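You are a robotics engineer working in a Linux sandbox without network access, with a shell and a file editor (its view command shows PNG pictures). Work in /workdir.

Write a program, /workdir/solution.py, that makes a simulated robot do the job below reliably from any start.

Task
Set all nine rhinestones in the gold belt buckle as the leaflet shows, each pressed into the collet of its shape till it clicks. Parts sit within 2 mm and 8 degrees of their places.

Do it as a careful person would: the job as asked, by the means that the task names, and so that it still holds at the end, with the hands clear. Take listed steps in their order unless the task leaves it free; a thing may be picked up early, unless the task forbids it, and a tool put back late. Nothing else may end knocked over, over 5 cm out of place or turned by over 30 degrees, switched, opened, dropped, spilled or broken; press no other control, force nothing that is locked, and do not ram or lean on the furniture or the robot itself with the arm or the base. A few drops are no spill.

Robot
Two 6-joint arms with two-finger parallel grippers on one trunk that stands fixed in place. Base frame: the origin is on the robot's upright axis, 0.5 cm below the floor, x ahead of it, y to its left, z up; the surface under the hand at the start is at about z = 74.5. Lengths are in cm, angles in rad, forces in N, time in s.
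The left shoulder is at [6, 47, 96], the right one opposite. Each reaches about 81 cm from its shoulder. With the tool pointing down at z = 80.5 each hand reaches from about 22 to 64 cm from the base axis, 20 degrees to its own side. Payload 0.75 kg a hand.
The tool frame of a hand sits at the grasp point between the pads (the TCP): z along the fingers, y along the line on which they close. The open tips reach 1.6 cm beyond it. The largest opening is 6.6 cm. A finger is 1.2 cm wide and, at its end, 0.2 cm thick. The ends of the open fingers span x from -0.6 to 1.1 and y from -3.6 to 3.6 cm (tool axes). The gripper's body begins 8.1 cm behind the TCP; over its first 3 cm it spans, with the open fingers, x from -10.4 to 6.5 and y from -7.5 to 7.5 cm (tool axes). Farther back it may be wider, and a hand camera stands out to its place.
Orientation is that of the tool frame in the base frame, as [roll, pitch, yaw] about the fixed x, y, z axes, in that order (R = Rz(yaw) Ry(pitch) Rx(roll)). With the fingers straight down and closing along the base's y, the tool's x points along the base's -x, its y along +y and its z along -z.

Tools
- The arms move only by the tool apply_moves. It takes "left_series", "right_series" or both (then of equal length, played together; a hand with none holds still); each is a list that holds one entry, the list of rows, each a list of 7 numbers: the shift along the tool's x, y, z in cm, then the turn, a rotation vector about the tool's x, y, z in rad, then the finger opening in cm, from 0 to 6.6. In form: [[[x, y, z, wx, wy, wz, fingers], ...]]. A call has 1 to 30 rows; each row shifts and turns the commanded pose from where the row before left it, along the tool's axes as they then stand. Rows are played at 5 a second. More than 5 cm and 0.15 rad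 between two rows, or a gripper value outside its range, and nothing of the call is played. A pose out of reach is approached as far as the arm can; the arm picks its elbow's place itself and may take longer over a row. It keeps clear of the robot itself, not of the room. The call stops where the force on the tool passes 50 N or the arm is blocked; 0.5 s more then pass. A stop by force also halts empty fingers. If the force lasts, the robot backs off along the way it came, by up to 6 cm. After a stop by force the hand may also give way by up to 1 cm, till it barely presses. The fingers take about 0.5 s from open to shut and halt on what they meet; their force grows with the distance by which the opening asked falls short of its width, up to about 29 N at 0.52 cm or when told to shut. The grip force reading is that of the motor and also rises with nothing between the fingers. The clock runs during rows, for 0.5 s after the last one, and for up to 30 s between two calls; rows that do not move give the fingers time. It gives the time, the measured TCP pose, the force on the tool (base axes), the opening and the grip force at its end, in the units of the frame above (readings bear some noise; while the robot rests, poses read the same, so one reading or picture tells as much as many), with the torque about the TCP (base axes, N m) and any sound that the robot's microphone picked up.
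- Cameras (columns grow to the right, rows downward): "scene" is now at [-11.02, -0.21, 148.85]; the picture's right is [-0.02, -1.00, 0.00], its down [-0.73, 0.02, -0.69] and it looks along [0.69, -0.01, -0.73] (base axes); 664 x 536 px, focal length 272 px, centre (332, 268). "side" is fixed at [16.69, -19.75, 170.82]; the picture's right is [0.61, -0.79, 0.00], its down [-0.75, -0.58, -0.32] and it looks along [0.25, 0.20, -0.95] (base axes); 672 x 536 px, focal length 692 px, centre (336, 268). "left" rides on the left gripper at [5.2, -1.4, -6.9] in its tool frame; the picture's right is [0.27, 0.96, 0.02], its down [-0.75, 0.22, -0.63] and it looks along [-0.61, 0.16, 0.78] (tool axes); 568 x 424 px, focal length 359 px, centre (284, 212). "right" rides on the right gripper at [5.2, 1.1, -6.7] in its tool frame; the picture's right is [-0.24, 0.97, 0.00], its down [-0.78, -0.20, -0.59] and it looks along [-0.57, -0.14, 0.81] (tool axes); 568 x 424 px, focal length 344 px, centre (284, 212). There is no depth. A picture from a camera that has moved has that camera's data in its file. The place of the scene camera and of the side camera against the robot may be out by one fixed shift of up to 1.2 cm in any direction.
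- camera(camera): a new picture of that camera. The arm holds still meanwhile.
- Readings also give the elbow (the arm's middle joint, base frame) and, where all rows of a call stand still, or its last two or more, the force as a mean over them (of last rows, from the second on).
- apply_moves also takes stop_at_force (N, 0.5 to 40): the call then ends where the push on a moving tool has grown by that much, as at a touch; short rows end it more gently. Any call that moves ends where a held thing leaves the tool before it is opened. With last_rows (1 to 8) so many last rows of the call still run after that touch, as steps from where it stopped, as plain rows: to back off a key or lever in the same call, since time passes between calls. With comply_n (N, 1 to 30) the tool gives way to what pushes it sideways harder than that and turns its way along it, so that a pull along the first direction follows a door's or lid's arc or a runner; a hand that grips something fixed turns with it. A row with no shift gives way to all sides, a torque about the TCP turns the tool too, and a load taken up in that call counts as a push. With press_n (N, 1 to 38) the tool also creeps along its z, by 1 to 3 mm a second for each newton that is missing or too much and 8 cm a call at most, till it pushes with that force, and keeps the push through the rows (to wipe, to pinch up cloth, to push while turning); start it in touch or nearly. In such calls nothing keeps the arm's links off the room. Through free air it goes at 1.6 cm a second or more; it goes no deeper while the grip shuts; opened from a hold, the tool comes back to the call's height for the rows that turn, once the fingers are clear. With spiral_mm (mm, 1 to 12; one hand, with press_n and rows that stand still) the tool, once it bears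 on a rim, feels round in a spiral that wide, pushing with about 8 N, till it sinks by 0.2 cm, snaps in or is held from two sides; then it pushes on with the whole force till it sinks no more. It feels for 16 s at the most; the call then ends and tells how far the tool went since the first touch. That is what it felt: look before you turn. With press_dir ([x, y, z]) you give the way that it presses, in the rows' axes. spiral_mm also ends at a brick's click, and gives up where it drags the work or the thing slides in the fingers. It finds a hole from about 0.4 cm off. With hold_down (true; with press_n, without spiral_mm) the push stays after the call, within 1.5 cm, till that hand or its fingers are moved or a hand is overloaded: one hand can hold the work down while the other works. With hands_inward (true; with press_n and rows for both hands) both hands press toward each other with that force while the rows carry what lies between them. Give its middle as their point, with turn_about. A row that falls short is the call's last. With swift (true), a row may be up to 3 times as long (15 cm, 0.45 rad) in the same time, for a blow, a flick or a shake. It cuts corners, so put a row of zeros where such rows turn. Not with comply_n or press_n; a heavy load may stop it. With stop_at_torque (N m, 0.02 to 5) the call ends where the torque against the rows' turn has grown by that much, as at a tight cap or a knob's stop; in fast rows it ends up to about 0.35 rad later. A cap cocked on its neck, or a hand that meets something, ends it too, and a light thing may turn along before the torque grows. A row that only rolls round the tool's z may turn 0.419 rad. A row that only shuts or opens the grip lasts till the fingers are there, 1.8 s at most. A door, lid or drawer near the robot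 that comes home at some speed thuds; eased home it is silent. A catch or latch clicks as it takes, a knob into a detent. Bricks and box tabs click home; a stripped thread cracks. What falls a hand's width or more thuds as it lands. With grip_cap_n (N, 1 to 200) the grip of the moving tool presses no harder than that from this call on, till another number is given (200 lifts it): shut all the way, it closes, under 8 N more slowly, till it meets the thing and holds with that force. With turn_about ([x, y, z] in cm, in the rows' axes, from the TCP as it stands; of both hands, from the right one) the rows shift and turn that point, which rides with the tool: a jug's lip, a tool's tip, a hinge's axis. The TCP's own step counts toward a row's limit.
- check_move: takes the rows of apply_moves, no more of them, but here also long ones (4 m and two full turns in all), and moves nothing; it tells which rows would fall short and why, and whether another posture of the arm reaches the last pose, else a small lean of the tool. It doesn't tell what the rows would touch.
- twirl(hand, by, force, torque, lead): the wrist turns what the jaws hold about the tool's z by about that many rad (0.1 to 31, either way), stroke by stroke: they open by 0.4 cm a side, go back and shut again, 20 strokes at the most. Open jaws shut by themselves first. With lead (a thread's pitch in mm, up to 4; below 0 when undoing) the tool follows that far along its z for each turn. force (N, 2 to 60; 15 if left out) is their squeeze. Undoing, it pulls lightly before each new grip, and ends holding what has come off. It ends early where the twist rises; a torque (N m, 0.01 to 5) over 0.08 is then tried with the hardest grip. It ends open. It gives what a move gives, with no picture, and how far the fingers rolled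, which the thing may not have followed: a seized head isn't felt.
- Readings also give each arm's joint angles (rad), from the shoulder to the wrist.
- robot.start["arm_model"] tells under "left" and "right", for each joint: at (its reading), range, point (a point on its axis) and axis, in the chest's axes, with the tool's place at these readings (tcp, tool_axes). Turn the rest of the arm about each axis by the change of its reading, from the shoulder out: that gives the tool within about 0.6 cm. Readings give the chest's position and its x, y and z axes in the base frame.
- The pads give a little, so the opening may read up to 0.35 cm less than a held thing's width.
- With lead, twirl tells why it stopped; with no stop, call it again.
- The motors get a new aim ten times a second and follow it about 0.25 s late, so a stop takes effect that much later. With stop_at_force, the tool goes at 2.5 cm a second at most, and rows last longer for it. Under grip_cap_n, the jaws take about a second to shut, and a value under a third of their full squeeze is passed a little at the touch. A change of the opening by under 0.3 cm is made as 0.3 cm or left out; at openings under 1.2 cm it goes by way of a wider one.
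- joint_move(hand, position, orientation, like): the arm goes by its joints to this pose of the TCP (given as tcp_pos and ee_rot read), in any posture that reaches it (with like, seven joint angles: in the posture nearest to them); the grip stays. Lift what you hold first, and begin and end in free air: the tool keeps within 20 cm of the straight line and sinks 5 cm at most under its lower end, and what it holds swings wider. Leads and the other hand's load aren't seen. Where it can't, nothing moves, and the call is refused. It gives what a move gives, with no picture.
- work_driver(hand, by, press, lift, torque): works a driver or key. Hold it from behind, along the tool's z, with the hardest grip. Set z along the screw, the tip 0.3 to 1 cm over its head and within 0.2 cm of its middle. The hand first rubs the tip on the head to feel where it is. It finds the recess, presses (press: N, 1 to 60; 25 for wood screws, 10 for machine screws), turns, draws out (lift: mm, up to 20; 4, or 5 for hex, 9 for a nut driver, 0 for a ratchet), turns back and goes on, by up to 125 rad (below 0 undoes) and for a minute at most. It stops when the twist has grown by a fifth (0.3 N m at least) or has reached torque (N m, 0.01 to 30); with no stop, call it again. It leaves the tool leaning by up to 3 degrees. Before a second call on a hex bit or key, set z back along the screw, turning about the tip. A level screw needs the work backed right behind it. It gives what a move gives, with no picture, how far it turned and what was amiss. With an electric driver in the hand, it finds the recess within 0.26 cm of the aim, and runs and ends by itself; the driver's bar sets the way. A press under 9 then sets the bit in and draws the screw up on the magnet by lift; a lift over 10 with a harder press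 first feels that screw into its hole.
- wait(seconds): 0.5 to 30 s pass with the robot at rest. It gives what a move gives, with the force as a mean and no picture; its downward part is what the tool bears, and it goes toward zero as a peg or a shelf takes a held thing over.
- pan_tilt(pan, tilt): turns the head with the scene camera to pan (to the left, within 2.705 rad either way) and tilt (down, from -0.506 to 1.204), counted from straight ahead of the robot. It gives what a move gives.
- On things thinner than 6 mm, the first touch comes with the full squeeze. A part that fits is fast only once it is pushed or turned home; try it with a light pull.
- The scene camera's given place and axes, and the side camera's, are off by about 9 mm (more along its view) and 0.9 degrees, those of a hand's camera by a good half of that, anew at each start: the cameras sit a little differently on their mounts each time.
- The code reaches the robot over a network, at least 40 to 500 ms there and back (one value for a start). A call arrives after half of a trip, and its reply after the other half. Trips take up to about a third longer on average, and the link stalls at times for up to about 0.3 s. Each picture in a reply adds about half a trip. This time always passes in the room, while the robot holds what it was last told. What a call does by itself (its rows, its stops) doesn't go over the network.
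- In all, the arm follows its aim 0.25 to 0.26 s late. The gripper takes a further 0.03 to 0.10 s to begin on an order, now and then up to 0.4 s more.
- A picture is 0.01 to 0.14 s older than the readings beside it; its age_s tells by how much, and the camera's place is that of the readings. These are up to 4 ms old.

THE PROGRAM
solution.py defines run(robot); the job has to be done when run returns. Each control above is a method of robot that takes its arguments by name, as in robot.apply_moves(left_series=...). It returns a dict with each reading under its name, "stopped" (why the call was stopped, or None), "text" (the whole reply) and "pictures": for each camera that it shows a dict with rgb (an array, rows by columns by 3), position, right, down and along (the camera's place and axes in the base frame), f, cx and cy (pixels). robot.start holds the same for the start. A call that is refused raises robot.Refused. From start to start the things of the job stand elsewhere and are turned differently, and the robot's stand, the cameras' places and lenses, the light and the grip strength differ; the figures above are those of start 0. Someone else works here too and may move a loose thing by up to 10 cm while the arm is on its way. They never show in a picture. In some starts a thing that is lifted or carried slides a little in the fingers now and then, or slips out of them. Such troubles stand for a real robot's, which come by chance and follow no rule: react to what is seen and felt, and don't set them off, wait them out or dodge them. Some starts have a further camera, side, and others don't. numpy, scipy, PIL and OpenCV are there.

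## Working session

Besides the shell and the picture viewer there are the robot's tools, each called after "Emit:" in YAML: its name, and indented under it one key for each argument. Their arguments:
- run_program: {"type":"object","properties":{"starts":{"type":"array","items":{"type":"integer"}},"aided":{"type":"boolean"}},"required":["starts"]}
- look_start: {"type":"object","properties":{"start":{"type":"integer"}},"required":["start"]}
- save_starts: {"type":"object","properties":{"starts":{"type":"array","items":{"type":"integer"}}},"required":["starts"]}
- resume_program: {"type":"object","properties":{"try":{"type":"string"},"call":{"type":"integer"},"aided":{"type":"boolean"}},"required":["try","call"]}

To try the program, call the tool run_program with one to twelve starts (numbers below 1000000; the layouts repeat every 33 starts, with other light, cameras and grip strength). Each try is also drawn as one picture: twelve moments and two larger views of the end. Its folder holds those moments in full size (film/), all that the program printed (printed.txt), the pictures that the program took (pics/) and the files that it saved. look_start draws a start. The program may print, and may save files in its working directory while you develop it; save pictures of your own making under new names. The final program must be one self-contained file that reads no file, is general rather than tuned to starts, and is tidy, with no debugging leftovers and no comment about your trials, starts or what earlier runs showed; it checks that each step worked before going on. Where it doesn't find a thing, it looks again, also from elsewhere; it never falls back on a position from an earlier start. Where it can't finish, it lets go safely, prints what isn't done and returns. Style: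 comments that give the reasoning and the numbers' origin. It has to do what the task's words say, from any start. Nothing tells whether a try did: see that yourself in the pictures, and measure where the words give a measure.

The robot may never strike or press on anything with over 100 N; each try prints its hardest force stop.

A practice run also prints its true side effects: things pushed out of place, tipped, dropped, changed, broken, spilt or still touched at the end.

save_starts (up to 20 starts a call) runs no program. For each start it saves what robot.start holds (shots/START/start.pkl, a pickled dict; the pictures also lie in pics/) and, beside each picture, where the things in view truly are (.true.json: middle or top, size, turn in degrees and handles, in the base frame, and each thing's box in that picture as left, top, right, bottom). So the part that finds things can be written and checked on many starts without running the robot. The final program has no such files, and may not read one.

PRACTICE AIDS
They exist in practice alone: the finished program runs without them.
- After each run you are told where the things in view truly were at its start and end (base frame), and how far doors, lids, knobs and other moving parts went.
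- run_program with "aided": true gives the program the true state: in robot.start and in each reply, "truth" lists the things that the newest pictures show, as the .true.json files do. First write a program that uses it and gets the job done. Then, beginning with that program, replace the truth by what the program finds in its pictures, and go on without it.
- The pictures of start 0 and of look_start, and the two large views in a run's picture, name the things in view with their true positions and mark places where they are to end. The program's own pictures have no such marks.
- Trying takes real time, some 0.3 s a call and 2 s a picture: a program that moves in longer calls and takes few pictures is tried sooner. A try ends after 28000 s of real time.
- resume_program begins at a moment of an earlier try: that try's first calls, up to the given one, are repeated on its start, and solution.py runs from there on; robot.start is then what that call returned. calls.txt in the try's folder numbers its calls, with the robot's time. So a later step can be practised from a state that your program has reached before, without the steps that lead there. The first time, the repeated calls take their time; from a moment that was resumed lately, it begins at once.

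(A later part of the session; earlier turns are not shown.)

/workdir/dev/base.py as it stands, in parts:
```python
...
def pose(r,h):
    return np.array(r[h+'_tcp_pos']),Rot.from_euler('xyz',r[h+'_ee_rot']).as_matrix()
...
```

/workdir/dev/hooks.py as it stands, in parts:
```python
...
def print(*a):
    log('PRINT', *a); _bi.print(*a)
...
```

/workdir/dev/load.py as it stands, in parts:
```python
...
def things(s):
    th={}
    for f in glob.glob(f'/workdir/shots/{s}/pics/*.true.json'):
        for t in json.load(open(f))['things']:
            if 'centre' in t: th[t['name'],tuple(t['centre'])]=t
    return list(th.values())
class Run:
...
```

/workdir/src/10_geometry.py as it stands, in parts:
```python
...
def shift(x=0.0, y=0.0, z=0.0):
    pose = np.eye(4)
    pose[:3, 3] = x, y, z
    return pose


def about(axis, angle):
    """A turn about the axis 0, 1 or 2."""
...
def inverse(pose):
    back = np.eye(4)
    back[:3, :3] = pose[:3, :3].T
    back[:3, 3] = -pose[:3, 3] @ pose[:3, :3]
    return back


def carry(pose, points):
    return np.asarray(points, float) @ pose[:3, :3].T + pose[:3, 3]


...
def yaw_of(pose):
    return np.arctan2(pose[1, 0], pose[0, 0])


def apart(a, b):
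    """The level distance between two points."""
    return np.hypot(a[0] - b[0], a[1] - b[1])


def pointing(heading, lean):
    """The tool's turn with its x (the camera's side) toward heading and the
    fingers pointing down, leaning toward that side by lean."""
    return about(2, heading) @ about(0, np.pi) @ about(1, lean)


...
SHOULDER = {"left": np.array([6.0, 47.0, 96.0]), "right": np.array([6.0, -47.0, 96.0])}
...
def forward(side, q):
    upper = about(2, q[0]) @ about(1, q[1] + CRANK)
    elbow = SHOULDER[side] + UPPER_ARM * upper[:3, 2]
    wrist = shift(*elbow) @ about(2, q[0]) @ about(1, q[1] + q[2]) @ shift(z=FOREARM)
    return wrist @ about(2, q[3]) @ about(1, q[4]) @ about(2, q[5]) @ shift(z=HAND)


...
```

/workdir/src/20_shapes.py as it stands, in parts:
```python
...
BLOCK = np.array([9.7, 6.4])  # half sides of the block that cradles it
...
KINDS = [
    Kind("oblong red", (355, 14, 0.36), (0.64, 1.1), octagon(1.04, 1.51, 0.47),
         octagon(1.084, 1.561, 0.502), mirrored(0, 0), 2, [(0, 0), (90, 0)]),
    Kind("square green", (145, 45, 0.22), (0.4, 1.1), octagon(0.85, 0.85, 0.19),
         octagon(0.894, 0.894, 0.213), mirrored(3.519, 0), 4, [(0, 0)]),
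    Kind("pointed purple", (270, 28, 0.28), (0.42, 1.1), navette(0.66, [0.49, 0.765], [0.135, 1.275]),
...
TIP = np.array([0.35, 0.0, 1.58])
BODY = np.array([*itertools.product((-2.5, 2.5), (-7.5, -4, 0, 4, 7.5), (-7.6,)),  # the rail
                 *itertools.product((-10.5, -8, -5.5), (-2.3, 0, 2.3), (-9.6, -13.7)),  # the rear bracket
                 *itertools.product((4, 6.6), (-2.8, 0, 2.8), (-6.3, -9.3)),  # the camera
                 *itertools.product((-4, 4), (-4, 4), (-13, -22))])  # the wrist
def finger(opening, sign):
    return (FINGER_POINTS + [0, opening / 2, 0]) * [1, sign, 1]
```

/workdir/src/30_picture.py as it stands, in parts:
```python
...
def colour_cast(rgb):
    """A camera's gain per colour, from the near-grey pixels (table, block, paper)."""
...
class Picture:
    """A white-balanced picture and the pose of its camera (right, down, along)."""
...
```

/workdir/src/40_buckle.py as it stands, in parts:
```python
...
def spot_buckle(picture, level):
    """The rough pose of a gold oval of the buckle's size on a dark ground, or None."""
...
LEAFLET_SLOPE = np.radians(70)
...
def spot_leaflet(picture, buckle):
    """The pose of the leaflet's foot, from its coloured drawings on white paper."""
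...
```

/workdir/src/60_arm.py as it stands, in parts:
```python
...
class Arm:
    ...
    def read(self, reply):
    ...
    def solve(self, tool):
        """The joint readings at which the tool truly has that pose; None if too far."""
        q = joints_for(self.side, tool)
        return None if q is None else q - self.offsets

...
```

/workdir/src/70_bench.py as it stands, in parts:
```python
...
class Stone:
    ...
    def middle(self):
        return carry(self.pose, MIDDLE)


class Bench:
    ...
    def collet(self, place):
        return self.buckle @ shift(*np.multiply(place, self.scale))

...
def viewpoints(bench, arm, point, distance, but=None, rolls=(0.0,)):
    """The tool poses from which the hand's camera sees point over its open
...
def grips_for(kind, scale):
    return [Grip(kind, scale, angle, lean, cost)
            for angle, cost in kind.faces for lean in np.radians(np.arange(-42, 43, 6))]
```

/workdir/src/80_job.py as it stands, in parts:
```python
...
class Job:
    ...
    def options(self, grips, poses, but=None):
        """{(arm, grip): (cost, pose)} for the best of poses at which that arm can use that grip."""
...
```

```bash
cd /workdir && sed -n '/^def restore/,$p' runs/013_start6/solution.py | cut -c1-260; cat runs/013_start6/log.txt | cut -c1-200 | head -90
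```

```text
def restore(job):
    a=job.arms[0]; a.offsets=np.array([-0.0009035672575875149, -0.0040866159425333145, 0.005739337775379192, -0.03060411534870229, -0.02186567786177973, 0.02429457350566786]); a.mount=np.array([[0.2490720496538524, -0.7371616478551447, -0.6281367836806853, 5.0
    a.grip=float(np.clip(a.opening,0,6.6)); a.parked=a.tool[2,3]>100; a.aim=forward(a.side,a.joints+a.sag(a.joints)); a.send(a.rows_to(shift(z=4)@a.aim)); a.reset_aim()
    a=job.arms[1]; a.offsets=np.array([-0.02232671510670826, 0.0002000467912362689, 0.0022239474356814423, 0.026149674368071935, 0.03888135960875264, -0.06549182908880335]); a.mount=np.array([[-0.1533877580378271, -0.7887219720292334, -0.5953065147656675, 4.98
    a.grip=float(np.clip(a.opening,0,6.6)); a.parked=a.tool[2,3]>100; a.aim=forward(a.side,a.joints+a.sag(a.joints)); a.send(a.rows_to(shift(z=4)@a.aim)); a.reset_aim()
    job.bench=Bench(np.array([[0.09920405676488198, 0.9950671108630764, 0.0, 48.51521965305616], [-0.9950671108630764, 0.09920405676488192, 0.0, -1.848770089109603], [0.0, 0.0, 1.0, 76.04909951833298], [0.0, 0.0, 0.0, 1.0]]),np.eye(4)); job.bench.scale=0.99889
def work(job):
    restore(job); bench=job.bench; arm=job.arms[0]; kind=KINDS[1]; place=(-3.519,0)
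    c=bench.collet(place); st=Stone(kind,c)
    sets=job.options(grips_for(kind,bench.scale),[c@about(2,t) for t in kind.turns])
    (a,grip),(cost,seat)=min([kv for kv in sets.items() if kv[0][0] is arm and abs(kv[0][1].lean-np.radians(18))<.01],key=lambda kv:kv[1][0])
    arm.grip=0.0
    top=shift(z=STONE_HEIGHT-Grip.RAISED+0.4)@grip.tool(seat); h=about(2,yaw_of(top))
    top=shift(*carry(h,[.15,0,0]))@top
    job.go(arm,arm.tool_at(arm.over(top,3.0)))
    arm.settle(top,.06,.15); arm.descend(top,[-.2,-.4]); q0=arm.joints; drag=FRICTION*np.sign(arm.over(top,0)-arm.over(top,1))
    for f in range(4,44,3):
        arm.order([q0+drag*.5+arm.trim-arm.torques(carry(arm.tool,TIP-[.5,0,0]),[0,0,f])/STIFFNESS]*3)
        log(f,arm.force,arm.reply['left_wrist_torque'],'corner',carry(inverse(h),carry(arm.tool,TIP-[.5,0,0])-seat[:3,3])); done=arm.reply.get('heard')
        if f%9==4 or done: dev_truth(job,arm,st,seat)
        if done: break
    arm.order([arm.joints]); arm.through([arm.over(arm.tool,3.5)])
Job.work=work
[8]   settle 0 [-0.239  0.075 -0.02 ] [0. 0. 0. 0. 0. 0.]
[9]   settle 1 [0.042 0.02  0.095] [  0.   6. -13.   6.   1.  -2.]
[11] 4 [-2.82  2.01  2.94] [-0.06, 0.04, 0.01] corner [0.093 0.08  1.372]
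[12]   TRUE [0.33 0.45 0.24] yaw -0.7 tilt 0 [76.2, 77.5]
[13] 7 [-4.    3.69  6.99] [-0.07, -0.05, -0.03] corner [0.047 0.067 1.347]
[14] 10 [-2.21  1.72 11.07] [-0.1, -0.03, -0.02] corner [0.046 0.057 1.327]
[15] 13 [-2.1   2.05 15.18] [-0.12, -0.03, 0.02] corner [0.028 0.079 1.337]
[16]   TRUE [0.33 0.45 0.14] yaw 0.3 tilt 1 [76.2, 77.5]
[17] 16 [-1.06  0.98 17.41] [-0.01, 0.03, -0.02] corner [0.052 0.107 1.327]
[18] 19 [-0.24 -0.2  20.38] [-0.15, -0.01, -0.02] corner [0.064 0.107 1.329]
[19] TEXT heard: snap
[19] 22 [ 2.04 -2.6  22.91] [-0.03, 0.03, 0.06] corner [0.027 0.07  1.207]
[20]   TRUE [0.33 0.45 0.04] yaw 0.3 tilt 0 [76.1, 77.3]
[22] END t 594.0 cpu 0.236
```

```bash
cd /workdir && cat > dev/feas.py <<'E'
exec(open('dev/load.py').read())
R=Run('010_start6')
def fake(s):
    th=things(s); st=pickle.load(open(f'shots/{s}/start.pkl','rb')); d=st['pictures']['scene']; P=Picture(d,colour_cast(d['rgb']))
    b=[t for t in th if 'buckle' in t['name']]; l=[t for t in th if t['name']=='leaflet' and abs(t['centre'][1])<30]
    stones=[t for t in th if 'rhinestone' in t['name']]
    if b: b=b[0]; sc=b['size'][0]/16.25; B=shift(*b['centre'][:2],b['centre'][2]-.11)@about(2,np.radians(b['yaw']))
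    else: sc=1.03; B=spot_buckle(P,min(t['foot_top_z'][0] for t in stones)+2.78)
    if l: l=l[0]; F=shift(*l['centre'][:2],B[2,3]-2.7)@about(2,np.radians(l['yaw']))@shift(y=-l['size'][1]/2)
    else: F=spot_leaflet(P,B)
    job=Job.__new__(Job); job.arms=[]
    for side in SHOULDER:
        a=Arm.__new__(Arm); a.side=side; a.offsets=np.zeros(6); a.mount=R.L['arms'][side][1]; a.parked=True; a.joints=a.solve(shift(30, 0.9 * SHOULDER[side][1], 105) @ pointing(np.pi, 0)); job.arms.append(a)
    job.bench=Bench(B,F); job.bench.scale=sc
    for t in stones:
        k=[k for k in KINDS if k.name in t['name']][0]
        S=Stone(k,shift(*t['centre'][:2],t['centre'][2]-.61)@about(2,np.radians(t['yaw']))); S.measured=True; job.bench.loose.append(S)
    return job
if __name__=='__main__':
  for s in range(1,20):
    job=fake(s); bench=job.bench; o=[]
    for kind in KINDS:
        grips=grips_for(kind,bench.scale); free=list(kind.places)
        for S in sorted([S for S in bench.loose if S.kind is kind],key=lambda S:apart(S.middle,bench.buckle[:3,3])):
            takes=job.options(grips,[S.pose],S); best=(np.inf,)
            for pl in free:
                sets=job.options(grips,[bench.collet(pl)@about(2,t) for t in kind.turns],S)
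                for w in takes:
                    if w in sets:
                        c=takes[w][0]+sets[w][0]+w[1].cost
                        if c<best[0]: best=(c,pl,w)
            tk=min([(takes[w][0]+w[1].cost,round(np.degrees(w[1].lean))) for w in takes],default=None)
            nv=[len(viewpoints(bench,a,S.middle,14,S)) for a in job.arms]
            if best[0]>1: o.append(f"{kind.name}{S.middle[:2].round()} direct {best[0]:.1f} {round(np.degrees(best[2][1].lean)) if len(best)>1 else ''} take {tk and np.round(tk,1)} n{len(takes)} views {nv}")
            pl=best[1] if len(best)>1 else free[0]; free.remove(pl); bench.loose.remove(S); S.pose=bench.collet(pl); bench.filled[pl]=S
    print(s,bench.buckle[:2,3].round(),*o,sep='\n    ',flush=True)
E
time python3 dev/feas.py
```

```text
1
    [47.  1.]
2
    [43.  0.]
3
    [50.  2.]
    pointed purple[42.  6.] direct 1.5 6 take [1.5 0. ] n26 views [128, 28]
    pointed purple[60.  0.] direct inf  take None n0 views [5, 0]
    round pink[ 45. -26.] direct 1.1 30 take [0. 0.] n146 views [0, 206]
4
    [50.  7.]
    square green[ 47. -17.] direct 1.9 36 take [0. 0.] n50 views [0, 189]
    pointed purple[54. -4.] direct inf  take None n0 views [4, 23]
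    round pink[59.  5.] direct inf  take None n0 views [8, 0]
    round pink[ 55. -24.] direct 1.8 36 take [0. 0.] n119 views [0, 149]
5
    [46. -7.]
    oblong red[50. 12.] direct 1.3 30 take [0. 0.] n36 views [149, 0]
6
    [49. -1.]
    round pink[57.  6.] direct inf  take None n0 views [14, 0]
    round pink[59. -9.] direct 1.2 30 take [ 1.2 30. ] n1 views [0, 15]
7
    [44. 11.]
    square green[47. -7.] direct 1.3 30 take [0. 0.] n37 views [23, 137]
    pointed purple[ 53. -16.] direct inf  take [0. 0.] n50 views [0, 139]
    round pink[ 34. -18.] direct 2.1 42 take [0. 0.] n140 views [11, 187]
8
    [48. -5.]
    oblong red[51. 19.] direct 1.3 30 take [0. 0.] n47 views [182, 0]
    square green[57.  3.] direct inf  take None n0 views [20, 0]
    round pink[59. 20.] direct 2.0 42 take [ 0.1 12. ] n60 views [101, 0]
9
    [44. 11.]
    round pink[56. -2.] direct 1.4 30 take [ 1.4 30. ] n10 views [7, 18]
    round pink[57. -7.] direct 2.3 42 take [ 0.6 24. ] n23 views [0, 43]
    round pink[ 38. -13.] direct 1.8 36 take [0. 0.] n154 views [24, 202]
10
    [49. -6.]
    oblong red[47. 20.] direct inf  take [0. 0.] n39 views [201, 0]
    square green[59.  0.] direct inf  take None n0 views [5, 0]
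    square green[60. 11.] direct inf  take [  1. -24.] n4 views [45, 0]
    pointed purple[ 56. -12.] direct inf  take None n0 views [0, 14]
11
    [43. -8.]
12
    [ 41. -17.]
13
    [45.  4.]
    square green[44. 15.] direct inf  take None n0 views [116, 0]
    pointed purple[ 67. -19.] direct 1.5 30 take [ 1.5 30. ] n5 views [0, 24]
14
    [51.  6.]
    square green[ 52. -28.] direct 1.7 36 take [0. 0.] n35 views [0, 166]
    pointed purple[60. -5.] direct inf  take None n0 views [0, 15]
    round pink[ 39. -22.] direct 1.7 36 take [0. 0.] n149 views [0, 209]
15
    [ 50. -10.]
    square green[34. 12.] direct 1.1 -24 take [0. 0.] n60 views [186, 30]
    round pink[52.  2.] direct 1.4 30 take [ 0.7 24. ] n8 views [39, 1]
    round pink[68. 16.] direct 2.5 42 take [ 1.8 36. ] n6 views [17, 0]
16
    [49.  6.]
    square green[42. -2.] direct inf  take None n0 views [65, 64]
    pointed purple[56. 14.] direct inf  take None n0 views [27, 0]
    round pink[58. -1.] direct inf  take None n0 views [3, 0]
    round pink[ 55. -14.] direct 1.8 36 take [0. 6.] n64 views [0, 107]
17
    [50.  1.]
    square green[58. 10.] direct 1.9 -30 take [  1.9 -30. ] n1 views [24, 0]
    pointed purple[29. 16.] direct 1.8 36 take [0. 0.] n54 views [168, 15]
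    round pink[ 40. -23.] direct 1.3 30 take [0. 0.] n152 views [0, 224]
18
    [48. -5.]
    oblong red[46. 19.] direct 1.9 30 take [0. 0.] n51 views [192, 0]
    round pink[36. 21.] direct 1.0 30 take [0. 0.] n142 views [204, 2]
19
    [48. -7.]
    oblong red[52. 13.] direct inf  take [0. 6.] n25 views [117, 0]
real	3m4.604s
user	3m4.464s
sys	0m0.132s
```

```bash
cd /workdir && cat > dev/feas2.py <<'E'
__name__='x'
exec(open('dev/feas.py').read())
st=pickle.load(open('shots/1/start.pkl','rb'))
for j in st['arm_model']['left']['joints'] if 'joints' in st['arm_model']['left'] else st['arm_model']['left']: print(j)
for s in range(1,20):
    job=fake(s); b=job.bench
    for S in b.loose:
        u=carry(inverse(b.buckle),S.middle)[:2]; gap=np.linalg.norm(np.maximum(np.abs(u)-BLOCK*b.scale,0))
        l=carry(inverse(b.leaflet),S.middle-b.buckle[:3,3])[:2]; d=[apart(S.middle,SHOULDER[k]) for k in SHOULDER]
        if gap<2.6 or (l[1]>-5 and abs(l[0])<25) or min(d)>64:
            print(s,S.kind.name,S.middle[:2].round(),'uv',u.round(1),'gap %.1f'%gap,'leaf',l.round(1),'reach',np.round(d),'yaw rel block %.0f'%((np.degrees(yaw_of(S.pose)-yaw_of(b.buckle))+90)%180-90),'z %.1f'%(S.pose[2,3]-b.table))
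E
python3 dev/feas2.py
```

```text
at
range
point
axis
slides
tcp
tool_axes
1 round pink [56. -7.] uv [8.8 8.8] gap 2.5 leaf [16.4 -5.8] reach [74. 64.] yaw rel block 64 z 0.1
2 pointed purple [34. -3.] uv [ 5.  -8.8] gap 2.3 leaf [ -2.2 -24.7] reach [57. 52.] yaw rel block 8 z 0.1
2 round pink [53. -3.] uv [ 1.3 10.3] gap 3.8 leaf [-5.3 -5.5] reach [69. 64.] yaw rel block 30 z 0.1
3 square green [ 63. -21.] uv [24.6  9.9] gap 15.2 leaf [18.9 -3.9] reach [89. 62.] yaw rel block -79 z 0.1
3 pointed purple [60.  0.] uv [2.6 9.6] gap 3.1 leaf [-3.1 -4.6] reach [71. 72.] yaw rel block 66 z 0.1
3 pointed purple [42.  6.] uv [-5.  -8.3] gap 1.9 leaf [-10.4 -22.6] reach [54. 64.] yaw rel block -79 z 0.1
4 pointed purple [54. -4.] uv [11.   4.2] gap 1.4 leaf [  0.6 -10.5] reach [70. 65.] yaw rel block 23 z 0.1
4 round pink [59.  5.] uv [2.4 9.5] gap 3.2 leaf [-7.4 -4.4] reach [68. 74.] yaw rel block -56 z 0.1
6 round pink [59. -9.] uv [8.6 9.2] gap 2.8 leaf [10.5 -5.6] reach [77. 65.] yaw rel block 85 z 0.1
6 round pink [57.  6.] uv [-6.7  9. ] gap 2.7 leaf [-4.7 -4.1] reach [65. 74.] yaw rel block -14 z 0.1
8 square green [57.  3.] uv [-6.6  9. ] gap 2.7 leaf [-13.7  -6.8] reach [67. 71.] yaw rel block 3 z 0.2
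8 round pink [ 58. -13.] uv [9.6 8.2] gap 1.9 leaf [ 2.4 -8.2] reach [79. 61.] yaw rel block -60 z 0.2
9 round pink [56. -2.] uv [15.3  9.6] gap 6.2 leaf [15.8 -5.7] reach [70. 68.] yaw rel block 46 z 0.1
9 round pink [57. -7.] uv [20.6  9. ] gap 11.0 leaf [21.1 -6. ] reach [74. 65.] yaw rel block -54 z 0.1
10 square green [59.  0.] uv [-7.1  9.7] gap 3.1 leaf [-14.8  -3.5] reach [71. 71.] yaw rel block -42 z 0.2
10 square green [60. 11.] uv [-18.1   9.7] gap 8.6 leaf [-25.7  -2.1] reach [65. 79.] yaw rel block -32 z 1.2
10 pointed purple [ 56. -12.] uv [5.4 8.2] gap 1.6 leaf [-2.6 -6.7] reach [78. 61.] yaw rel block -13 z 0.2
11 round pink [ 45. -20.] uv [12.   0.7] gap 2.3 leaf [  3.9 -15.4] reach [77. 47.] yaw rel block 4 z 0.1
12 pointed purple [ 52. -18.] uv [-1.6 11.3] gap 4.8 leaf [ 4.1 -3.1] reach [80. 55.] yaw rel block 45 z 0.2
12 round pink [ 48. -31.] uv [12.   9.7] gap 3.7 leaf [17.7 -4.6] reach [89. 45.] yaw rel block 59 z 0.2
13 oblong red [51. 24.] uv [-17.8  10.9] gap 9.0 leaf [-17.   -4.4] reach [50. 84.] yaw rel block 6 z 0.2
13 square green [44. 15.] uv [-11.1   1.5] gap 1.2 leaf [-10.9 -14.2] reach [49. 73.] yaw rel block 25 z 0.2
13 pointed purple [ 67. -19.] uv [27.7 15.7] gap 20.0 leaf [28.8 -2.8] reach [90. 67.] yaw rel block 43 z 0.2
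13 round pink [34.  9.] uv [-7.6 -9. ] gap 2.5 leaf [ -8.2 -25. ] reach [47. 63.] yaw rel block -51 z 0.2
14 pointed purple [60. -5.] uv [10.6 10. ] gap 3.9 leaf [11.9 -6.1] reach [75. 68.] yaw rel block -6 z 0.1
15 round pink [68. 16.] uv [-25.5  19.9] gap 20.3 leaf [-30.2  10.7] reach [70. 89.] yaw rel block -80 z 0.0
15 round pink [52.  2.] uv [-11.8   2.7] gap 1.7 leaf [-17.4  -7.1] reach [64. 67.] yaw rel block -81 z 0.0
15 round pink [ 43. -22.] uv [12.2 -7. ] gap 2.0 leaf [  6.1 -18.1] reach [79. 44.] yaw rel block -73 z 0.0
16 square green [42. -2.] uv [ 6.8 -8.4] gap 1.9 leaf [  4.5 -20.5] reach [61. 57.] yaw rel block -45 z 0.1
16 pointed purple [56. 14.] uv [-6.8  8.3] gap 1.7 leaf [-9.4 -4. ] reach [60. 79.] yaw rel block 27 z 0.1
16 round pink [58. -1.] uv [8.3 8.1] gap 1.6 leaf [ 5.7 -3.9] reach [71. 70.] yaw rel block 29 z 0.1
17 square green [58. 10.] uv [-8.1  9.6] gap 2.9 leaf [-14.5  -4.9] reach [64. 78.] yaw rel block -79 z 0.1
17 round pink [58. 21.] uv [-18.6  10.3] gap 9.3 leaf [-24.8  -3.2] reach [58. 85.] yaw rel block -64 z 0.1
19 pointed purple [ 40. -16.] uv [ 7.9 -8.8] gap 2.2 leaf [ 13.3 -24. ] reach [71. 46.] yaw rel block -59 z 0.1
```

```bash
cd /workdir && python3 - <<'E'
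exec(open('/workdir/dev/load.py').read())
st=pickle.load(open('shots/1/start.pkl','rb'))
for k,v in st['arm_model']['right'].items(): print(k,v)
R=Run('010_start6')
o=R.L['orders']
for c,side,ang,j,f in o[60::12]: 
    T=forward(side,j); print(c,side,j.round(2),T[:3,3].round(1),'z',T[:3,2].round(2),'x',T[:3,0].round(2))
E
ls runs/010_start6/film; grep -n "direct" runs/010_start6/log.txt
```

```text
at [1.05749, 0.29845, 0.0, 1.12137, 0.00157, 1.74376, 1.05086]
range [[-3.05433, 3.05433], [-1.81514, 1.22173], [0.0, 0.0], [0.03491, 3.10669], [-3.05433, 3.05433], [-1.8326, 2.19911], [-3.05433, 3.05433]]
point [[6.0, -47.0, -4.8], [6.0, -47.0, 0.0], [6.0, -47.0, 0.0], [13.13, -34.36, 26.92], [22.84, -17.14, 29.93], [27.69, -8.52, 31.44], [27.56, -8.71, 20.97]]
axis [[0.0, 0.0, 1.0], [-0.8711, 0.4911, 0.0], [0.0, 0.0, 0.0], [-0.8711, 0.4911, 0.0], [0.4855, 0.8612, 0.1505], [-0.8712, 0.4909, 0.0015], [-0.012, -0.0183, -0.9998]]
slides [False, False, False, False, False, False, False]
tcp [27.46, -8.89, 11.47]
tool_axes [[-0.9999, -0.0059, 0.0113], [-0.0061, 0.9998, -0.0182], [-0.0112, -0.0183, -0.9998]]
119 right [ 0.91  1.01  0.87 -0.27  1.02 -2.18] [47.7 -0.6 79.3] z [ 0.34  0.06 -0.94] x [0.94 0.05 0.34]
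131 right [ 0.9   0.88  1.   -0.23  0.9  -2.19] [47.7 -0.2 83. ] z [ 0.36  0.17 -0.92] x [0.93 0.03 0.37]
155 left [-0.75  1.    0.89 -0.21  1.06 -2.34] [48.   2.8 78.6] z [ 0.02 -0.27 -0.96] x [ 0.1  -0.96  0.27]
170 left [-0.76  1.02  0.84 -0.18  1.1  -2.37] [48.3  2.7 78.5] z [ 0.03 -0.24 -0.97] x [ 0.1  -0.96  0.24]
184 left [-0.76  1.02  0.84 -0.16  1.11 -2.39] [48.1  3.  78.3] z [ 0.02 -0.22 -0.97] x [ 0.11 -0.97  0.23]
198 left [-0.76  1.05  0.8  -0.15  1.14 -2.39] [48.3  2.9 78.4] z [ 0.03 -0.21 -0.98] x [ 0.11 -0.97  0.21]
214 left [-0.74  0.99  0.9  -0.22  1.05 -2.32] [48.2  2.9 78.6] z [ 0.02 -0.28 -0.96] x [ 0.1  -0.95  0.28]
230 left [-0.3   0.99  1.16 -0.44  1.47 -0.72] [46.6 25.4 75. ] z [-0.52 -0.28 -0.81] x [-0.68 -0.44  0.59]
246 left [-0.76  1.11  0.81 -0.54  0.84 -2.13] [48.7 -4.  77.4] z [ 0.04 -0.56 -0.83] x [ 0.08 -0.82  0.56]
262 left [-0.76  1.09  0.83 -0.55  0.83 -2.15] [48.6 -4.1 78.2] z [ 0.05 -0.57 -0.82] x [ 0.1  -0.81  0.57]
281 left [-1.03  1.03  0.88 -0.1   1.07 -2.56] [35.4 -5.5 76.4] z [ 0.01 -0.18 -0.98] x [-0.   -0.98  0.18]
298 left [-0.86  1.06  0.76  0.24  1.29  1.87] [47.8  5.2 78.4] z [ 0.2   0.12 -0.97] x [0.92 0.32 0.23]
312 left [-0.86  1.09  0.72  0.22  1.31  1.89] [47.9  5.1 78.3] z [ 0.18  0.12 -0.98] x [0.92 0.32 0.21]
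328 left [-0.86  1.14  0.61  0.22  1.4   1.88] [47.9  5.  78.4] z [ 0.16  0.14 -0.98] x [0.92 0.34 0.2 ]
344 left [-0.86  1.02  0.83  0.23  1.22  1.89] [47.8  5.2 78.9] z [ 0.21  0.08 -0.97] x [0.92 0.31 0.23]
363 right [1.07 0.96 1.05 0.02 0.98 2.79] [33.6  3.9 75.4] z [ 0.05  0.13 -0.99] x [0.16 0.98 0.14]
379 right [ 0.73  0.87  1.15  0.06  0.91 -2.67] [48.7 -7.5 78.3] z [ 0.13  0.18 -0.97] x [0.96 0.21 0.17]
396 right [ 0.77  0.93  1.   -0.08  1.08 -2.61] [48.8 -7.4 79. ] z [ 0.14  0.04 -0.99] x [0.95 0.27 0.15]
418 right [ 0.5   0.97  1.    0.4   0.86 -0.99] [ 57.9 -12.   78.5] z [ 0.15  0.41 -0.9 ] x [-0.26 -0.86 -0.44]
436 right [ 1.    0.94  1.05 -0.42  0.87 -2.01] [44.2  1.3 78.8] z [ 0.43  0.09 -0.9 ] x [0.9  0.07 0.43]
453 right [ 1.01  0.94  1.03 -0.43  0.9  -1.99] [44.2  1.2 79.2] z [ 0.43  0.07 -0.9 ] x [0.9  0.06 0.44]
469 left [-1.16  0.83  1.28  0.52  1.16 -1.94] [34.5  4.3 78.7] z [ 0.39  0.24 -0.89] x [-0.76 -0.45 -0.46]
489 right [ 0.83  0.92  1.01 -0.04  0.68 -2.84] [50.8  1.  81.8] z [ 0.36  0.36 -0.86] x [0.75 0.43 0.5 ]
502 right [ 0.86  1.06  0.81 -0.15  0.84 -2.79] [50.9  1.7 78.6] z [ 0.36  0.24 -0.9 ] x [0.75 0.5  0.43]
524 right [0.42 0.73 1.45 0.62 0.86 1.42] [ 50.3 -17.3  79.6] z [-0.02  0.48 -0.88] x [-0.18  0.86  0.47]
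539 right [ 0.88  0.91  1.18 -0.42  0.4  -2.57] [50.4  1.6 79.4] z [ 0.52  0.38 -0.77] x [0.62 0.46 0.64]
553 right [ 0.87  0.94  0.93 -0.21  0.82 -2.65] [50.3  1.2 82.6] z [ 0.4   0.25 -0.88] x [0.78 0.41 0.47]
574 left [-0.89  1.09  0.73  0.36  1.05  2.24] [51.2  1.1 79.1] z [ 0.42 -0.02 -0.91] x [ 0.9  -0.12  0.42]
590 left [-0.98  1.06  0.82  0.29  0.98  2.39] [45.3 -3.3 77.9] z [ 0.36 -0.11 -0.93] x [ 0.86 -0.33  0.38]
606 left [-0.98  1.03  0.86  0.29  0.94  2.42] [45.3 -3.3 78.7] z [ 0.37 -0.14 -0.92] x [ 0.85 -0.36  0.39]
629 right [ 0.22 -0.39  1.99 -0.03  1.5   0.26] [ 30.6 -42.2 105.2] z [ 0.05 -0.02 -1.  ] x [-1.    0.05 -0.05]
00_0s.png
01_36s.png
02_100s.png
03_154s.png
04_229s.png
05_368s.png
06_512s.png
07_795s.png
08_930s.png
09_1093s.png
10_1355s.png
11_1565s.png
105:[87] direct right [ 0. 18.] 0.279
190:[137] direct left [180.  18.] 0.37
344:[224] direct left [ 0. 36.] 1.738
424:[273] direct left [12.3 12. ] 1.451
559:[350] direct right [12.3  6. ] 0.013
662:[419] direct right [90. 24.] 0.874
744:[470] direct right [270.  24.] 0.567
812:[513] direct right [ 0. 24.] 0.825
889:[557] direct left [270.  24.] 0.55
```

View /workdir/runs/010_start6/film.png

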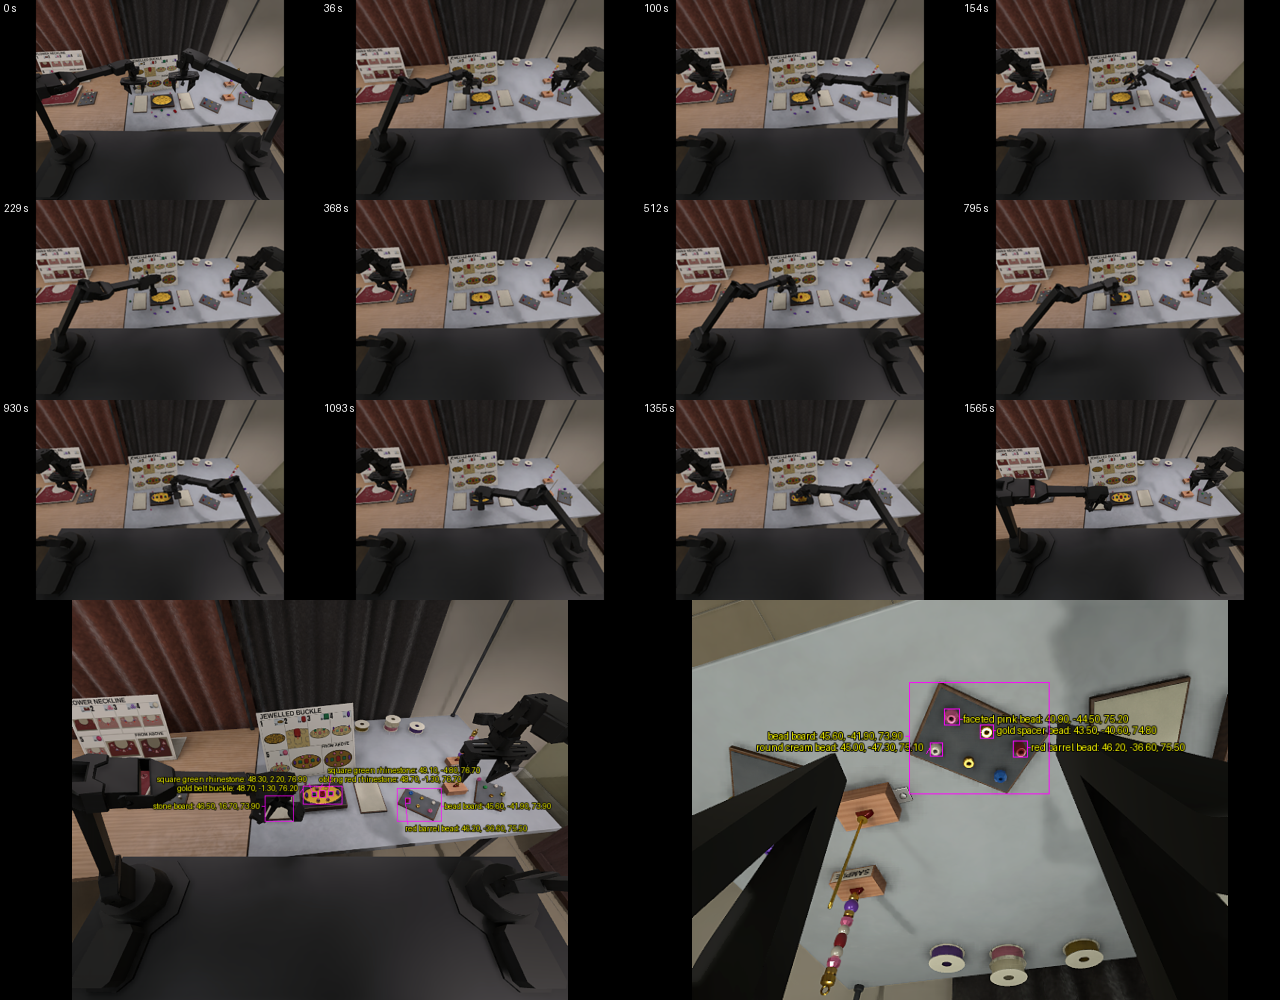

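```bash
cd /workdir && cat > dev/feas3.py <<'E'
__name__='x'
exec(open('dev/feas.py').read())
TOUGH=[(3,60,0),(4,54,-4),(4,59,5),(6,57,6),(6,59,-9),(8,57,3),(10,59,0),(10,56,-12),(10,60,11),(13,44,15),(14,60,-5),(15,68,16),(16,42,-2),(16,56,14),(16,58,-1),(17,58,10)]
def dist(b,pts):
    l=carry(inverse(b.buckle),pts); d=np.c_[np.abs(l[:,:2])-BLOCK*b.scale,l[:,2]]
    blk=np.linalg.norm(np.maximum(d,0),axis=1)+np.minimum(d.max(1),0)
    x,y,_=carry(inverse(b.leaflet),pts-b.buckle[:3,3]).T; z=pts[:,2]-b.table
    lf=np.maximum(z*np.cos(LEAFLET_SLOPE)-y*np.sin(LEAFLET_SLOPE),np.abs(x)-22)
    return blk.min(),lf.min(),z.min()
if __name__=='x' and len(sys.argv)>1:
  for s,x,y in TOUGH:
    job=fake(s); b=job.bench; S=min(b.loose,key=lambda S:apart(S.middle,(x,y))); out=[]
    cs=carry(S.pose,S.kind.corners*b.scale)-S.middle
    for arm in job.arms:
        if apart(S.middle,SHOULDER[arm.side])>75: continue
        for h,l,r in itertools.product(range(0,360,6),range(-54,55,4),range(-40,41,8)):
            Rm=pointing(np.radians(h),0)@about(0,np.radians(r))@about(1,np.radians(l))
            w=np.ptp(cs@Rm[:3,1]); op=w+.6
            low=TIP-[0.5*np.clip(np.radians(l)/.45,-1,1),0,0]
            T=shift(*S.middle+[0,0,-.2+max(0,op/2*abs(Rm[2,1])-.25)])@Rm@shift(*-low); q=arm.solve(T)
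            if q is None or q[1]>1.19 or q[2]<.3 or abs(q[5])>2.97 or q[4]<.15 or abs(q[3])>2: continue
            f=dist(b,carry(T,np.r_[finger(op,1),finger(op,-1)])); bd=dist(b,carry(T,BODY))
            a=np.arctan2(*(Rm[:3,1]@S.pose[:3,:3])[1::-1]); off=min(abs((np.degrees(a-fa)+180)%360-180) for fa,c in S.kind.faces)
            out.append((min(f[0]-.1,f[1]-.5,min(bd)-.5),abs(r),off,arm.side[0],h,l,q,f,bd))
    print(s,S.kind.name,x,y)
    for name,sel in (('level face',lambda o:o[1]==0 and o[2]<8),('level any',lambda o:o[1]==0),('r<=16 face',lambda o:o[1]<=16 and o[2]<8),('r<=16',lambda o:o[1]<=16),('any',lambda o:True)):
        c=[o for o in out if sel(o)]
        if c: o=max(c,key=lambda o:o[0]); print('   %-10s n%4d'%(name,sum(o[0]>0 for o in c)),'%.2f r%d off%.0f %s h%d l%d'%o[:6],o[6].round(2),np.round(o[7],1),np.round(o[8],1))
E
time python3 dev/feas3.py go
```

```text
3 pointed purple 60 0
   level face n   0 -0.98 r0 off6 r h54 l46 [0.66 1.19 0.83 0.55 0.39 2.43] [-0.9  3.4  0.5] [1.3 4.9 0.8]
   level any  n   0 -0.78 r0 off30 l h132 l-42 [-0.68  1.18  0.79 -0.24  0.46  0.34] [-0.7  3.   0.5] [-0.2  4.   2.5]
   r<=16 face n   0 -0.75 r16 off6 l h156 l-38 [-0.69  1.19  0.77 -0.09  0.48 -0.3 ] [0.3 3.  0.2] [-0.2  4.8  2.5]
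   r<=16      n   0 -0.54 r16 off18 r h42 l46 [0.64 1.19 0.85 0.74 0.39 2.58] [-0.4  3.2  0.2] [0.1 4.7 0.2]
   any        n   0 -0.04 r32 off18 l h180 l-26 [-0.67  1.18  0.76 -0.21  0.51 -0.66] [0.1 3.5 0.1] [0.7 2.8 3.4]
4 pointed purple 54 -4
   level face n   0 -0.19 r0 off0 r h36 l42 [ 0.76  0.92  1.34 -0.54  0.18 -2.51] [-0.1  9.1  0.4] [ 3.  12.5  1.8]
   level any  n  67 0.60 r0 off24 r h270 l-46 [ 0.53  1.11  0.96  0.96  0.86 -1.61] [0.7 7.6 0.4] [8.6 5.6 1.7]
   r<=16 face n  30 0.21 r16 off6 r h288 l-46 [ 0.52  1.12  0.94  1.    0.91 -2.06] [0.3 7.2 0.1] [8.8 5.7 1.1]
   r<=16      n 346 0.60 r0 off24 r h270 l-46 [ 0.53  1.11  0.96  0.96  0.86 -1.61] [0.7 7.6 0.4] [8.6 5.6 1.7]
   any        n1308 0.60 r0 off24 r h270 l-46 [ 0.53  1.11  0.96  0.96  0.86 -1.61] [0.7 7.6 0.4] [8.6 5.6 1.7]
4 round pink 59 5
   level face n   4 0.18 r0 off1 l h156 l-30 [-0.71  1.14  0.77  0.21  0.74 -0.41] [0.3 3.2 0.4] [1.7 5.  4.4]
   level any  n   6 0.18 r0 off1 l h156 l-30 [-0.71  1.14  0.77  0.21  0.74 -0.41] [0.3 3.2 0.4] [1.7 5.  4.4]
   r<=16 face n  38 0.73 r16 off7 l h162 l-26 [-0.63  1.12  0.81 -0.15  0.7  -0.29] [0.8 3.  0.1] [1.4 2.  4.1]
   r<=16      n  69 0.90 r16 off13 l h168 l-22 [-0.64  1.17  0.69 -0.11  0.82 -0.43] [1.1 3.1 0.1] [2.  1.4 4.6]
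   any        n  98 0.90 r16 off13 l h168 l-22 [-0.64  1.17  0.69 -0.11  0.82 -0.43] [1.1 3.1 0.1] [2.  1.4 4.6]
6 round pink 57 6
   level face n   3 0.20 r0 off2 l h174 l-26 [-0.75  1.14  0.75  0.34  0.91 -0.81] [0.3 3.  0.4] [2.3 3.8 5. ]
   level any  n   7 0.36 r0 off8 l h180 l-26 [-0.76  1.18  0.68  0.37  0.98 -0.93] [0.5 3.1 0.4] [2.3 3.8 5. ]
   r<=16 face n  43 0.58 r16 off2 l h174 l-22 [-0.66  1.04  0.96 -0.03  0.67 -0.59] [0.7 2.9 0.1] [2.7 1.2 4.6]
   r<=16      n 100 0.63 r8 off8 l h180 l-18 [-0.7   1.17  0.67  0.12  0.98 -0.77] [0.7 3.1 0.2] [3.3 1.2 5.7]
   any        n 209 0.63 r8 off8 l h180 l-18 [-0.7   1.17  0.67  0.12  0.98 -0.77] [0.7 3.1 0.2] [3.3 1.2 5.7]
6 round pink 59 -9
   level face n  20 0.58 r0 off5 r h186 l-22 [ 0.69  1.17  0.67 -0.25  0.99  0.69] [0.7 4.6 0.4] [2.9 4.3 5.6]
   level any  n  37 0.58 r0 off5 r h186 l-22 [ 0.69  1.17  0.67 -0.25  0.99  0.69] [0.7 4.6 0.4] [2.9 4.3 5.6]
   r<=16 face n 151 1.07 r16 off1 r h180 l-10 [0.58 1.19 0.63 0.16 1.03 0.54] [1.2 4.7 0.1] [4.2 2.  6.2]
   r<=16      n 273 1.07 r16 off1 r h180 l-10 [0.58 1.19 0.63 0.16 1.03 0.54] [1.2 4.7 0.1] [4.2 2.  6.2]
   any        n 817 1.31 r40 off1 r h180 l-10 [ 0.46  1.06  1.02  0.84  0.72 -0.03] [1.4 4.9 0. ] [4.1 2.2 2.7]
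8 square green 57 3
   level face n   0 -0.13 r0 off2 l h96 l-42 [-0.55  1.18  0.75 -0.76  0.87  1.32] [-0.   3.9  0.5] [4.9 1.4 2.5]
   level any  n   0 -0.07 r0 off14 l h174 l-34 [-0.83  1.16  0.72  0.51  0.86 -0.98] [0.  5.7 0.5] [1.2 8.6 3.8]
   r<=16 face n  11 0.40 r16 off2 l h186 l-18 [-0.72  1.18  0.63  0.06  0.92 -0.9 ] [0.5 5.8 0.2] [2.9 4.2 5.3]
   r<=16      n  92 0.81 r16 off14 l h174 l-18 [-0.69  1.18  0.62 -0.06  0.93 -0.61] [0.9 5.5 0.2] [3.4 3.2 5.3]
   any        n 416 1.19 r40 off32 l h336 l22 [-0.54  1.13  0.88 -0.87  0.79 -2.88] [1.3 3.7 0.1] [5.9 2.1 2.2]
10 square green 59 0
   level face n   0 -0.52 r0 off6 l h138 l-42 [-0.72  1.16  0.85 -0.02  0.41  0.02] [-0.4  2.3  0.5] [0.4 4.2 2.5]
   level any  n   0 -0.52 r0 off6 l h138 l-42 [-0.72  1.16  0.85 -0.02  0.41  0.02] [-0.4  2.3  0.5] [0.4 4.2 2.5]
   r<=16 face n   0 -0.16 r16 off6 l h138 l-42 [-0.64  1.18  0.82 -0.6   0.49  0.43] [-0.1  2.1  0.2] [1.1 2.3 1.8]
   r<=16      n   7 0.20 r16 off30 l h342 l34 [-0.73  1.18  0.76  0.03  0.55  2.62] [0.3 2.3 0.2] [1.6 3.9 3.4]
   any        n  75 0.77 r32 off24 l h156 l-38 [-0.63  1.15  0.91 -0.8   0.4   0.23] [0.9 2.2 0.2] [1.4 1.9 1.8]
10 pointed purple 56 -12
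   level face n   2 0.06 r0 off1 r h354 l6 [ 0.63  1.19  0.61 -0.07  1.27 -2.39] [0.2 5.8 0.5] [6.6 3.9 8.8]
   level any  n   2 0.06 r0 off1 r h354 l6 [ 0.63  1.19  0.61 -0.07  1.27 -2.39] [0.2 5.8 0.5] [6.6 3.9 8.8]
   r<=16 face n  12 0.17 r8 off7 r h180 l-6 [0.58 1.11 0.78 0.07 1.09 0.56] [0.3 5.9 0.3] [4.5 1.5 7.3]
   r<=16      n  18 0.17 r8 off7 r h180 l-6 [0.58 1.11 0.78 0.07 1.09 0.56] [0.3 5.9 0.3] [4.5 1.5 7.3]
   any        n 130 0.39 r40 off19 r h12 l2 [0.38 1.1  0.94 0.79 1.07 2.94] [0.5 4.1 0.2] [5.6 1.4 3.2]
10 square green 60 11
   level face n  27 2.53 r0 off4 l h138 l-42 [-0.55  0.93  1.29 -0.57  0.23  0.69] [6.5 3.  1.5] [7.8 5.8 3.5]
   level any  n 275 3.05 r0 off28 l h114 l-42 [-0.45  1.    1.13 -0.88  0.6   1.35] [6.8 3.6 1.5] [10.8  5.6  3.5]
   r<=16 face n 191 2.55 r8 off4 l h138 l-42 [-0.5   0.94  1.26 -0.86  0.34  0.91] [6.9 3.  1.3] [8.9 5.8 3.1]
   r<=16      n1529 3.06 r8 off28 l h294 l38 [-0.42  1.07  0.97 -0.76  0.8  -2.  ] [6.9 3.6 1.3] [11.7  4.6  3.6]
   any        n3840 3.06 r8 off28 l h294 l38 [-0.42  1.07  0.97 -0.76  0.8  -2.  ] [6.9 3.6 1.3] [11.7  4.6  3.6]
13 square green 44 15
   level face n   0 -0.21 r0 off4 l h306 l34 [-0.63  0.61  1.98 -1.7   0.17 -1.18] [-0.1 12.2  0.5] [ 6.7 10.7  4. ]
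   level any  n  54 0.35 r0 off22 l h108 l-50 [-0.47  0.7   2.   -1.95  0.62  2.6 ] [ 0.5 10.4  0.5] [8.4 8.  1.2]
   r<=16 face n   0 -0.02 r16 off4 l h126 l-46 [-0.49  0.68  2.01 -1.99  0.56  2.2 ] [ 0.1 10.8  0.2] [8.  8.3 1.1]
   r<=16      n 235 0.35 r0 off22 l h108 l-50 [-0.47  0.7   2.   -1.95  0.62  2.6 ] [ 0.5 10.4  0.5] [8.4 8.  1.2]
   any        n 567 0.35 r0 off22 l h108 l-50 [-0.47  0.7   2.   -1.95  0.62  2.6 ] [ 0.5 10.4  0.5] [8.4 8.  1.2]
14 pointed purple 60 -5
   level face n   1 0.02 r0 off3 r h186 l-38 [ 0.77  1.18  0.75 -0.59  0.75  1.01] [0.2 5.3 0.5] [0.5 9.3 3.1]
   level any  n  74 1.31 r0 off15 r h246 l-46 [ 0.53  1.11  0.96  0.91  0.56 -1.29] [1.4 4.4 0.5] [6.5 5.  1.8]
   r<=16 face n  72 1.52 r16 off3 r h180 l-26 [ 0.67  1.16  0.74 -0.12  0.72  0.8 ] [1.6 5.2 0.2] [3.  6.4 4.1]
   r<=16      n 432 1.54 r16 off27 r h54 l38 [0.51 1.18 0.78 0.72 0.77 2.38] [1.6 4.2 0.2] [7.2 3.9 2.4]
   any        n1439 2.86 r32 off15 r h144 l6 [0.56 1.18 0.7  0.42 0.81 0.94] [3.  5.2 0.1] [5.6 3.4 4.4]
15 round pink 68 16
   level face n  50 3.36 r0 off0 l h312 l34 [-0.38  1.19  0.68 -0.36  0.77 -2.49] [17.2  6.5  0.4] [15.5  5.5  3.9]
   level any  n  83 3.36 r0 off0 l h312 l34 [-0.38  1.19  0.68 -0.36  0.77 -2.49] [17.2  6.5  0.4] [15.5  5.5  3.9]
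   r<=16 face n 236 3.63 r16 off6 l h288 l30 [-0.39  1.18  0.69 -0.34  0.76 -2.01] [16.5  7.   0.1] [15.9  5.1  4.1]
   r<=16      n 386 3.63 r16 off12 l h294 l30 [-0.41  1.15  0.74 -0.26  0.69 -2.17] [16.1  6.8  0.1] [14.9  4.6  4.1]
   any        n1344 3.99 r24 off12 l h270 l22 [-0.4   1.19  0.66 -0.28  0.79 -1.74] [16.9  7.2  0. ] [15.1  5.1  4.5]
16 square green 42 -2
   level face n  23 0.34 r0 off5 l h150 l-50 [-1.08  0.86  1.56  1.72  0.42 -2.12] [ 0.4 18.4  0.4] [ 4.  21.5  1.1]
   level any  n 405 1.00 r0 off43 l h192 l-46 [-1.19  1.13  0.93  0.9   1.12 -1.82] [ 1.1 19.   0.4] [ 8.8 24.9  1.8]
   r<=16 face n 241 0.42 r16 off7 r h228 l-46 [ 1.02  0.78  1.73 -1.99  0.36  1.94] [ 0.5 18.6  0.1] [ 7.8 23.4  1.1]
   r<=16      n2061 1.00 r0 off43 l h192 l-46 [-1.19  1.13  0.93  0.9   1.12 -1.82] [ 1.1 19.   0.4] [ 8.8 24.9  1.8]
   any        n5663 1.00 r0 off43 l h192 l-46 [-1.19  1.13  0.93  0.9   1.12 -1.82] [ 1.1 19.   0.4] [ 8.8 24.9  1.8]
16 pointed purple 56 14
   level face n   1 0.08 r0 off7 l h18 l2 [-0.59  1.16  0.65  0.03  1.31  2.23] [0.2 3.2 0.4] [6.7 0.7 8.4]
   level any  n   4 0.08 r0 off19 l h6 l2 [-0.59  1.14  0.68  0.02  1.29  2.44] [0.2 3.3 0.4] [6.7 0.9 8.4]
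   r<=16 face n   1 0.08 r0 off7 l h18 l2 [-0.59  1.16  0.65  0.03  1.31  2.23] [0.2 3.2 0.4] [6.7 0.7 8.4]
   r<=16      n  12 0.12 r16 off25 l h180 l-18 [-0.55  0.87  1.3  -0.12  0.57 -0.51] [0.2 2.9 0.1] [3.2 0.8 5.2]
   any        n  52 0.28 r40 off31 l h354 l22 [-0.41  0.84  1.53 -1.33  0.49 -2.45] [0.4 2.6 0. ] [5.1 1.1 2. ]
16 round pink 58 -1
   level face n   0 -0.78 r0 off3 r h222 l-34 [ 0.72  1.19  0.7   0.01  0.66 -0.01] [-0.7  2.8  0.4] [1.3 5.1 3.8]
   level any  n   0 -0.78 r0 off3 r h222 l-34 [ 0.72  1.19  0.7   0.01  0.66 -0.01] [-0.7  2.8  0.4] [1.3 5.1 3.8]
   r<=16 face n   0 -0.29 r16 off3 r h192 l-30 [ 0.73  1.19  0.7  -0.07  0.67  0.64] [-0.2  3.   0.1] [1.5 4.4 3.5]
   r<=16      n   0 -0.28 r16 off9 r h198 l-30 [0.71 1.19 0.69 0.04 0.67 0.45] [-0.2  2.9  0.1] [1.6 3.8 3.5]
   any        n  44 0.33 r40 off3 r h192 l-22 [0.59 1.18 0.79 0.77 0.64 0.02] [0.4 2.9 0. ] [2.8 0.9 2.1]
17 square green 58 10
   level face n  10 0.52 r0 off6 l h192 l-22 [-0.7   1.16  0.66  0.34  1.11 -1.03] [0.6 4.1 0.4] [2.8 3.9 5.6]
   level any  n  40 0.75 r0 off12 l h186 l-18 [-0.68  1.18  0.6   0.24  1.15 -0.86] [0.8 3.9 0.4] [3.3 2.6 6.1]
   r<=16 face n  63 0.89 r16 off6 l h12 l2 [-0.56  1.13  0.69 -0.2   1.11  2.44] [1.  4.1 0.1] [6.5 1.5 7.2]
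   r<=16      n 258 0.98 r16 off12 l h6 l6 [-0.56  1.09  0.77 -0.18  1.03  2.53] [1.1 3.9 0.1] [6.3 1.7 7. ]
   any        n 692 1.22 r40 off18 l h180 l-26 [-0.5   0.88  1.4  -1.28  0.31  0.47] [1.3 3.6 0.1] [2.7 2.1 2. ]
real	0m38.818s
user	0m38.503s
sys	0m0.231s
```

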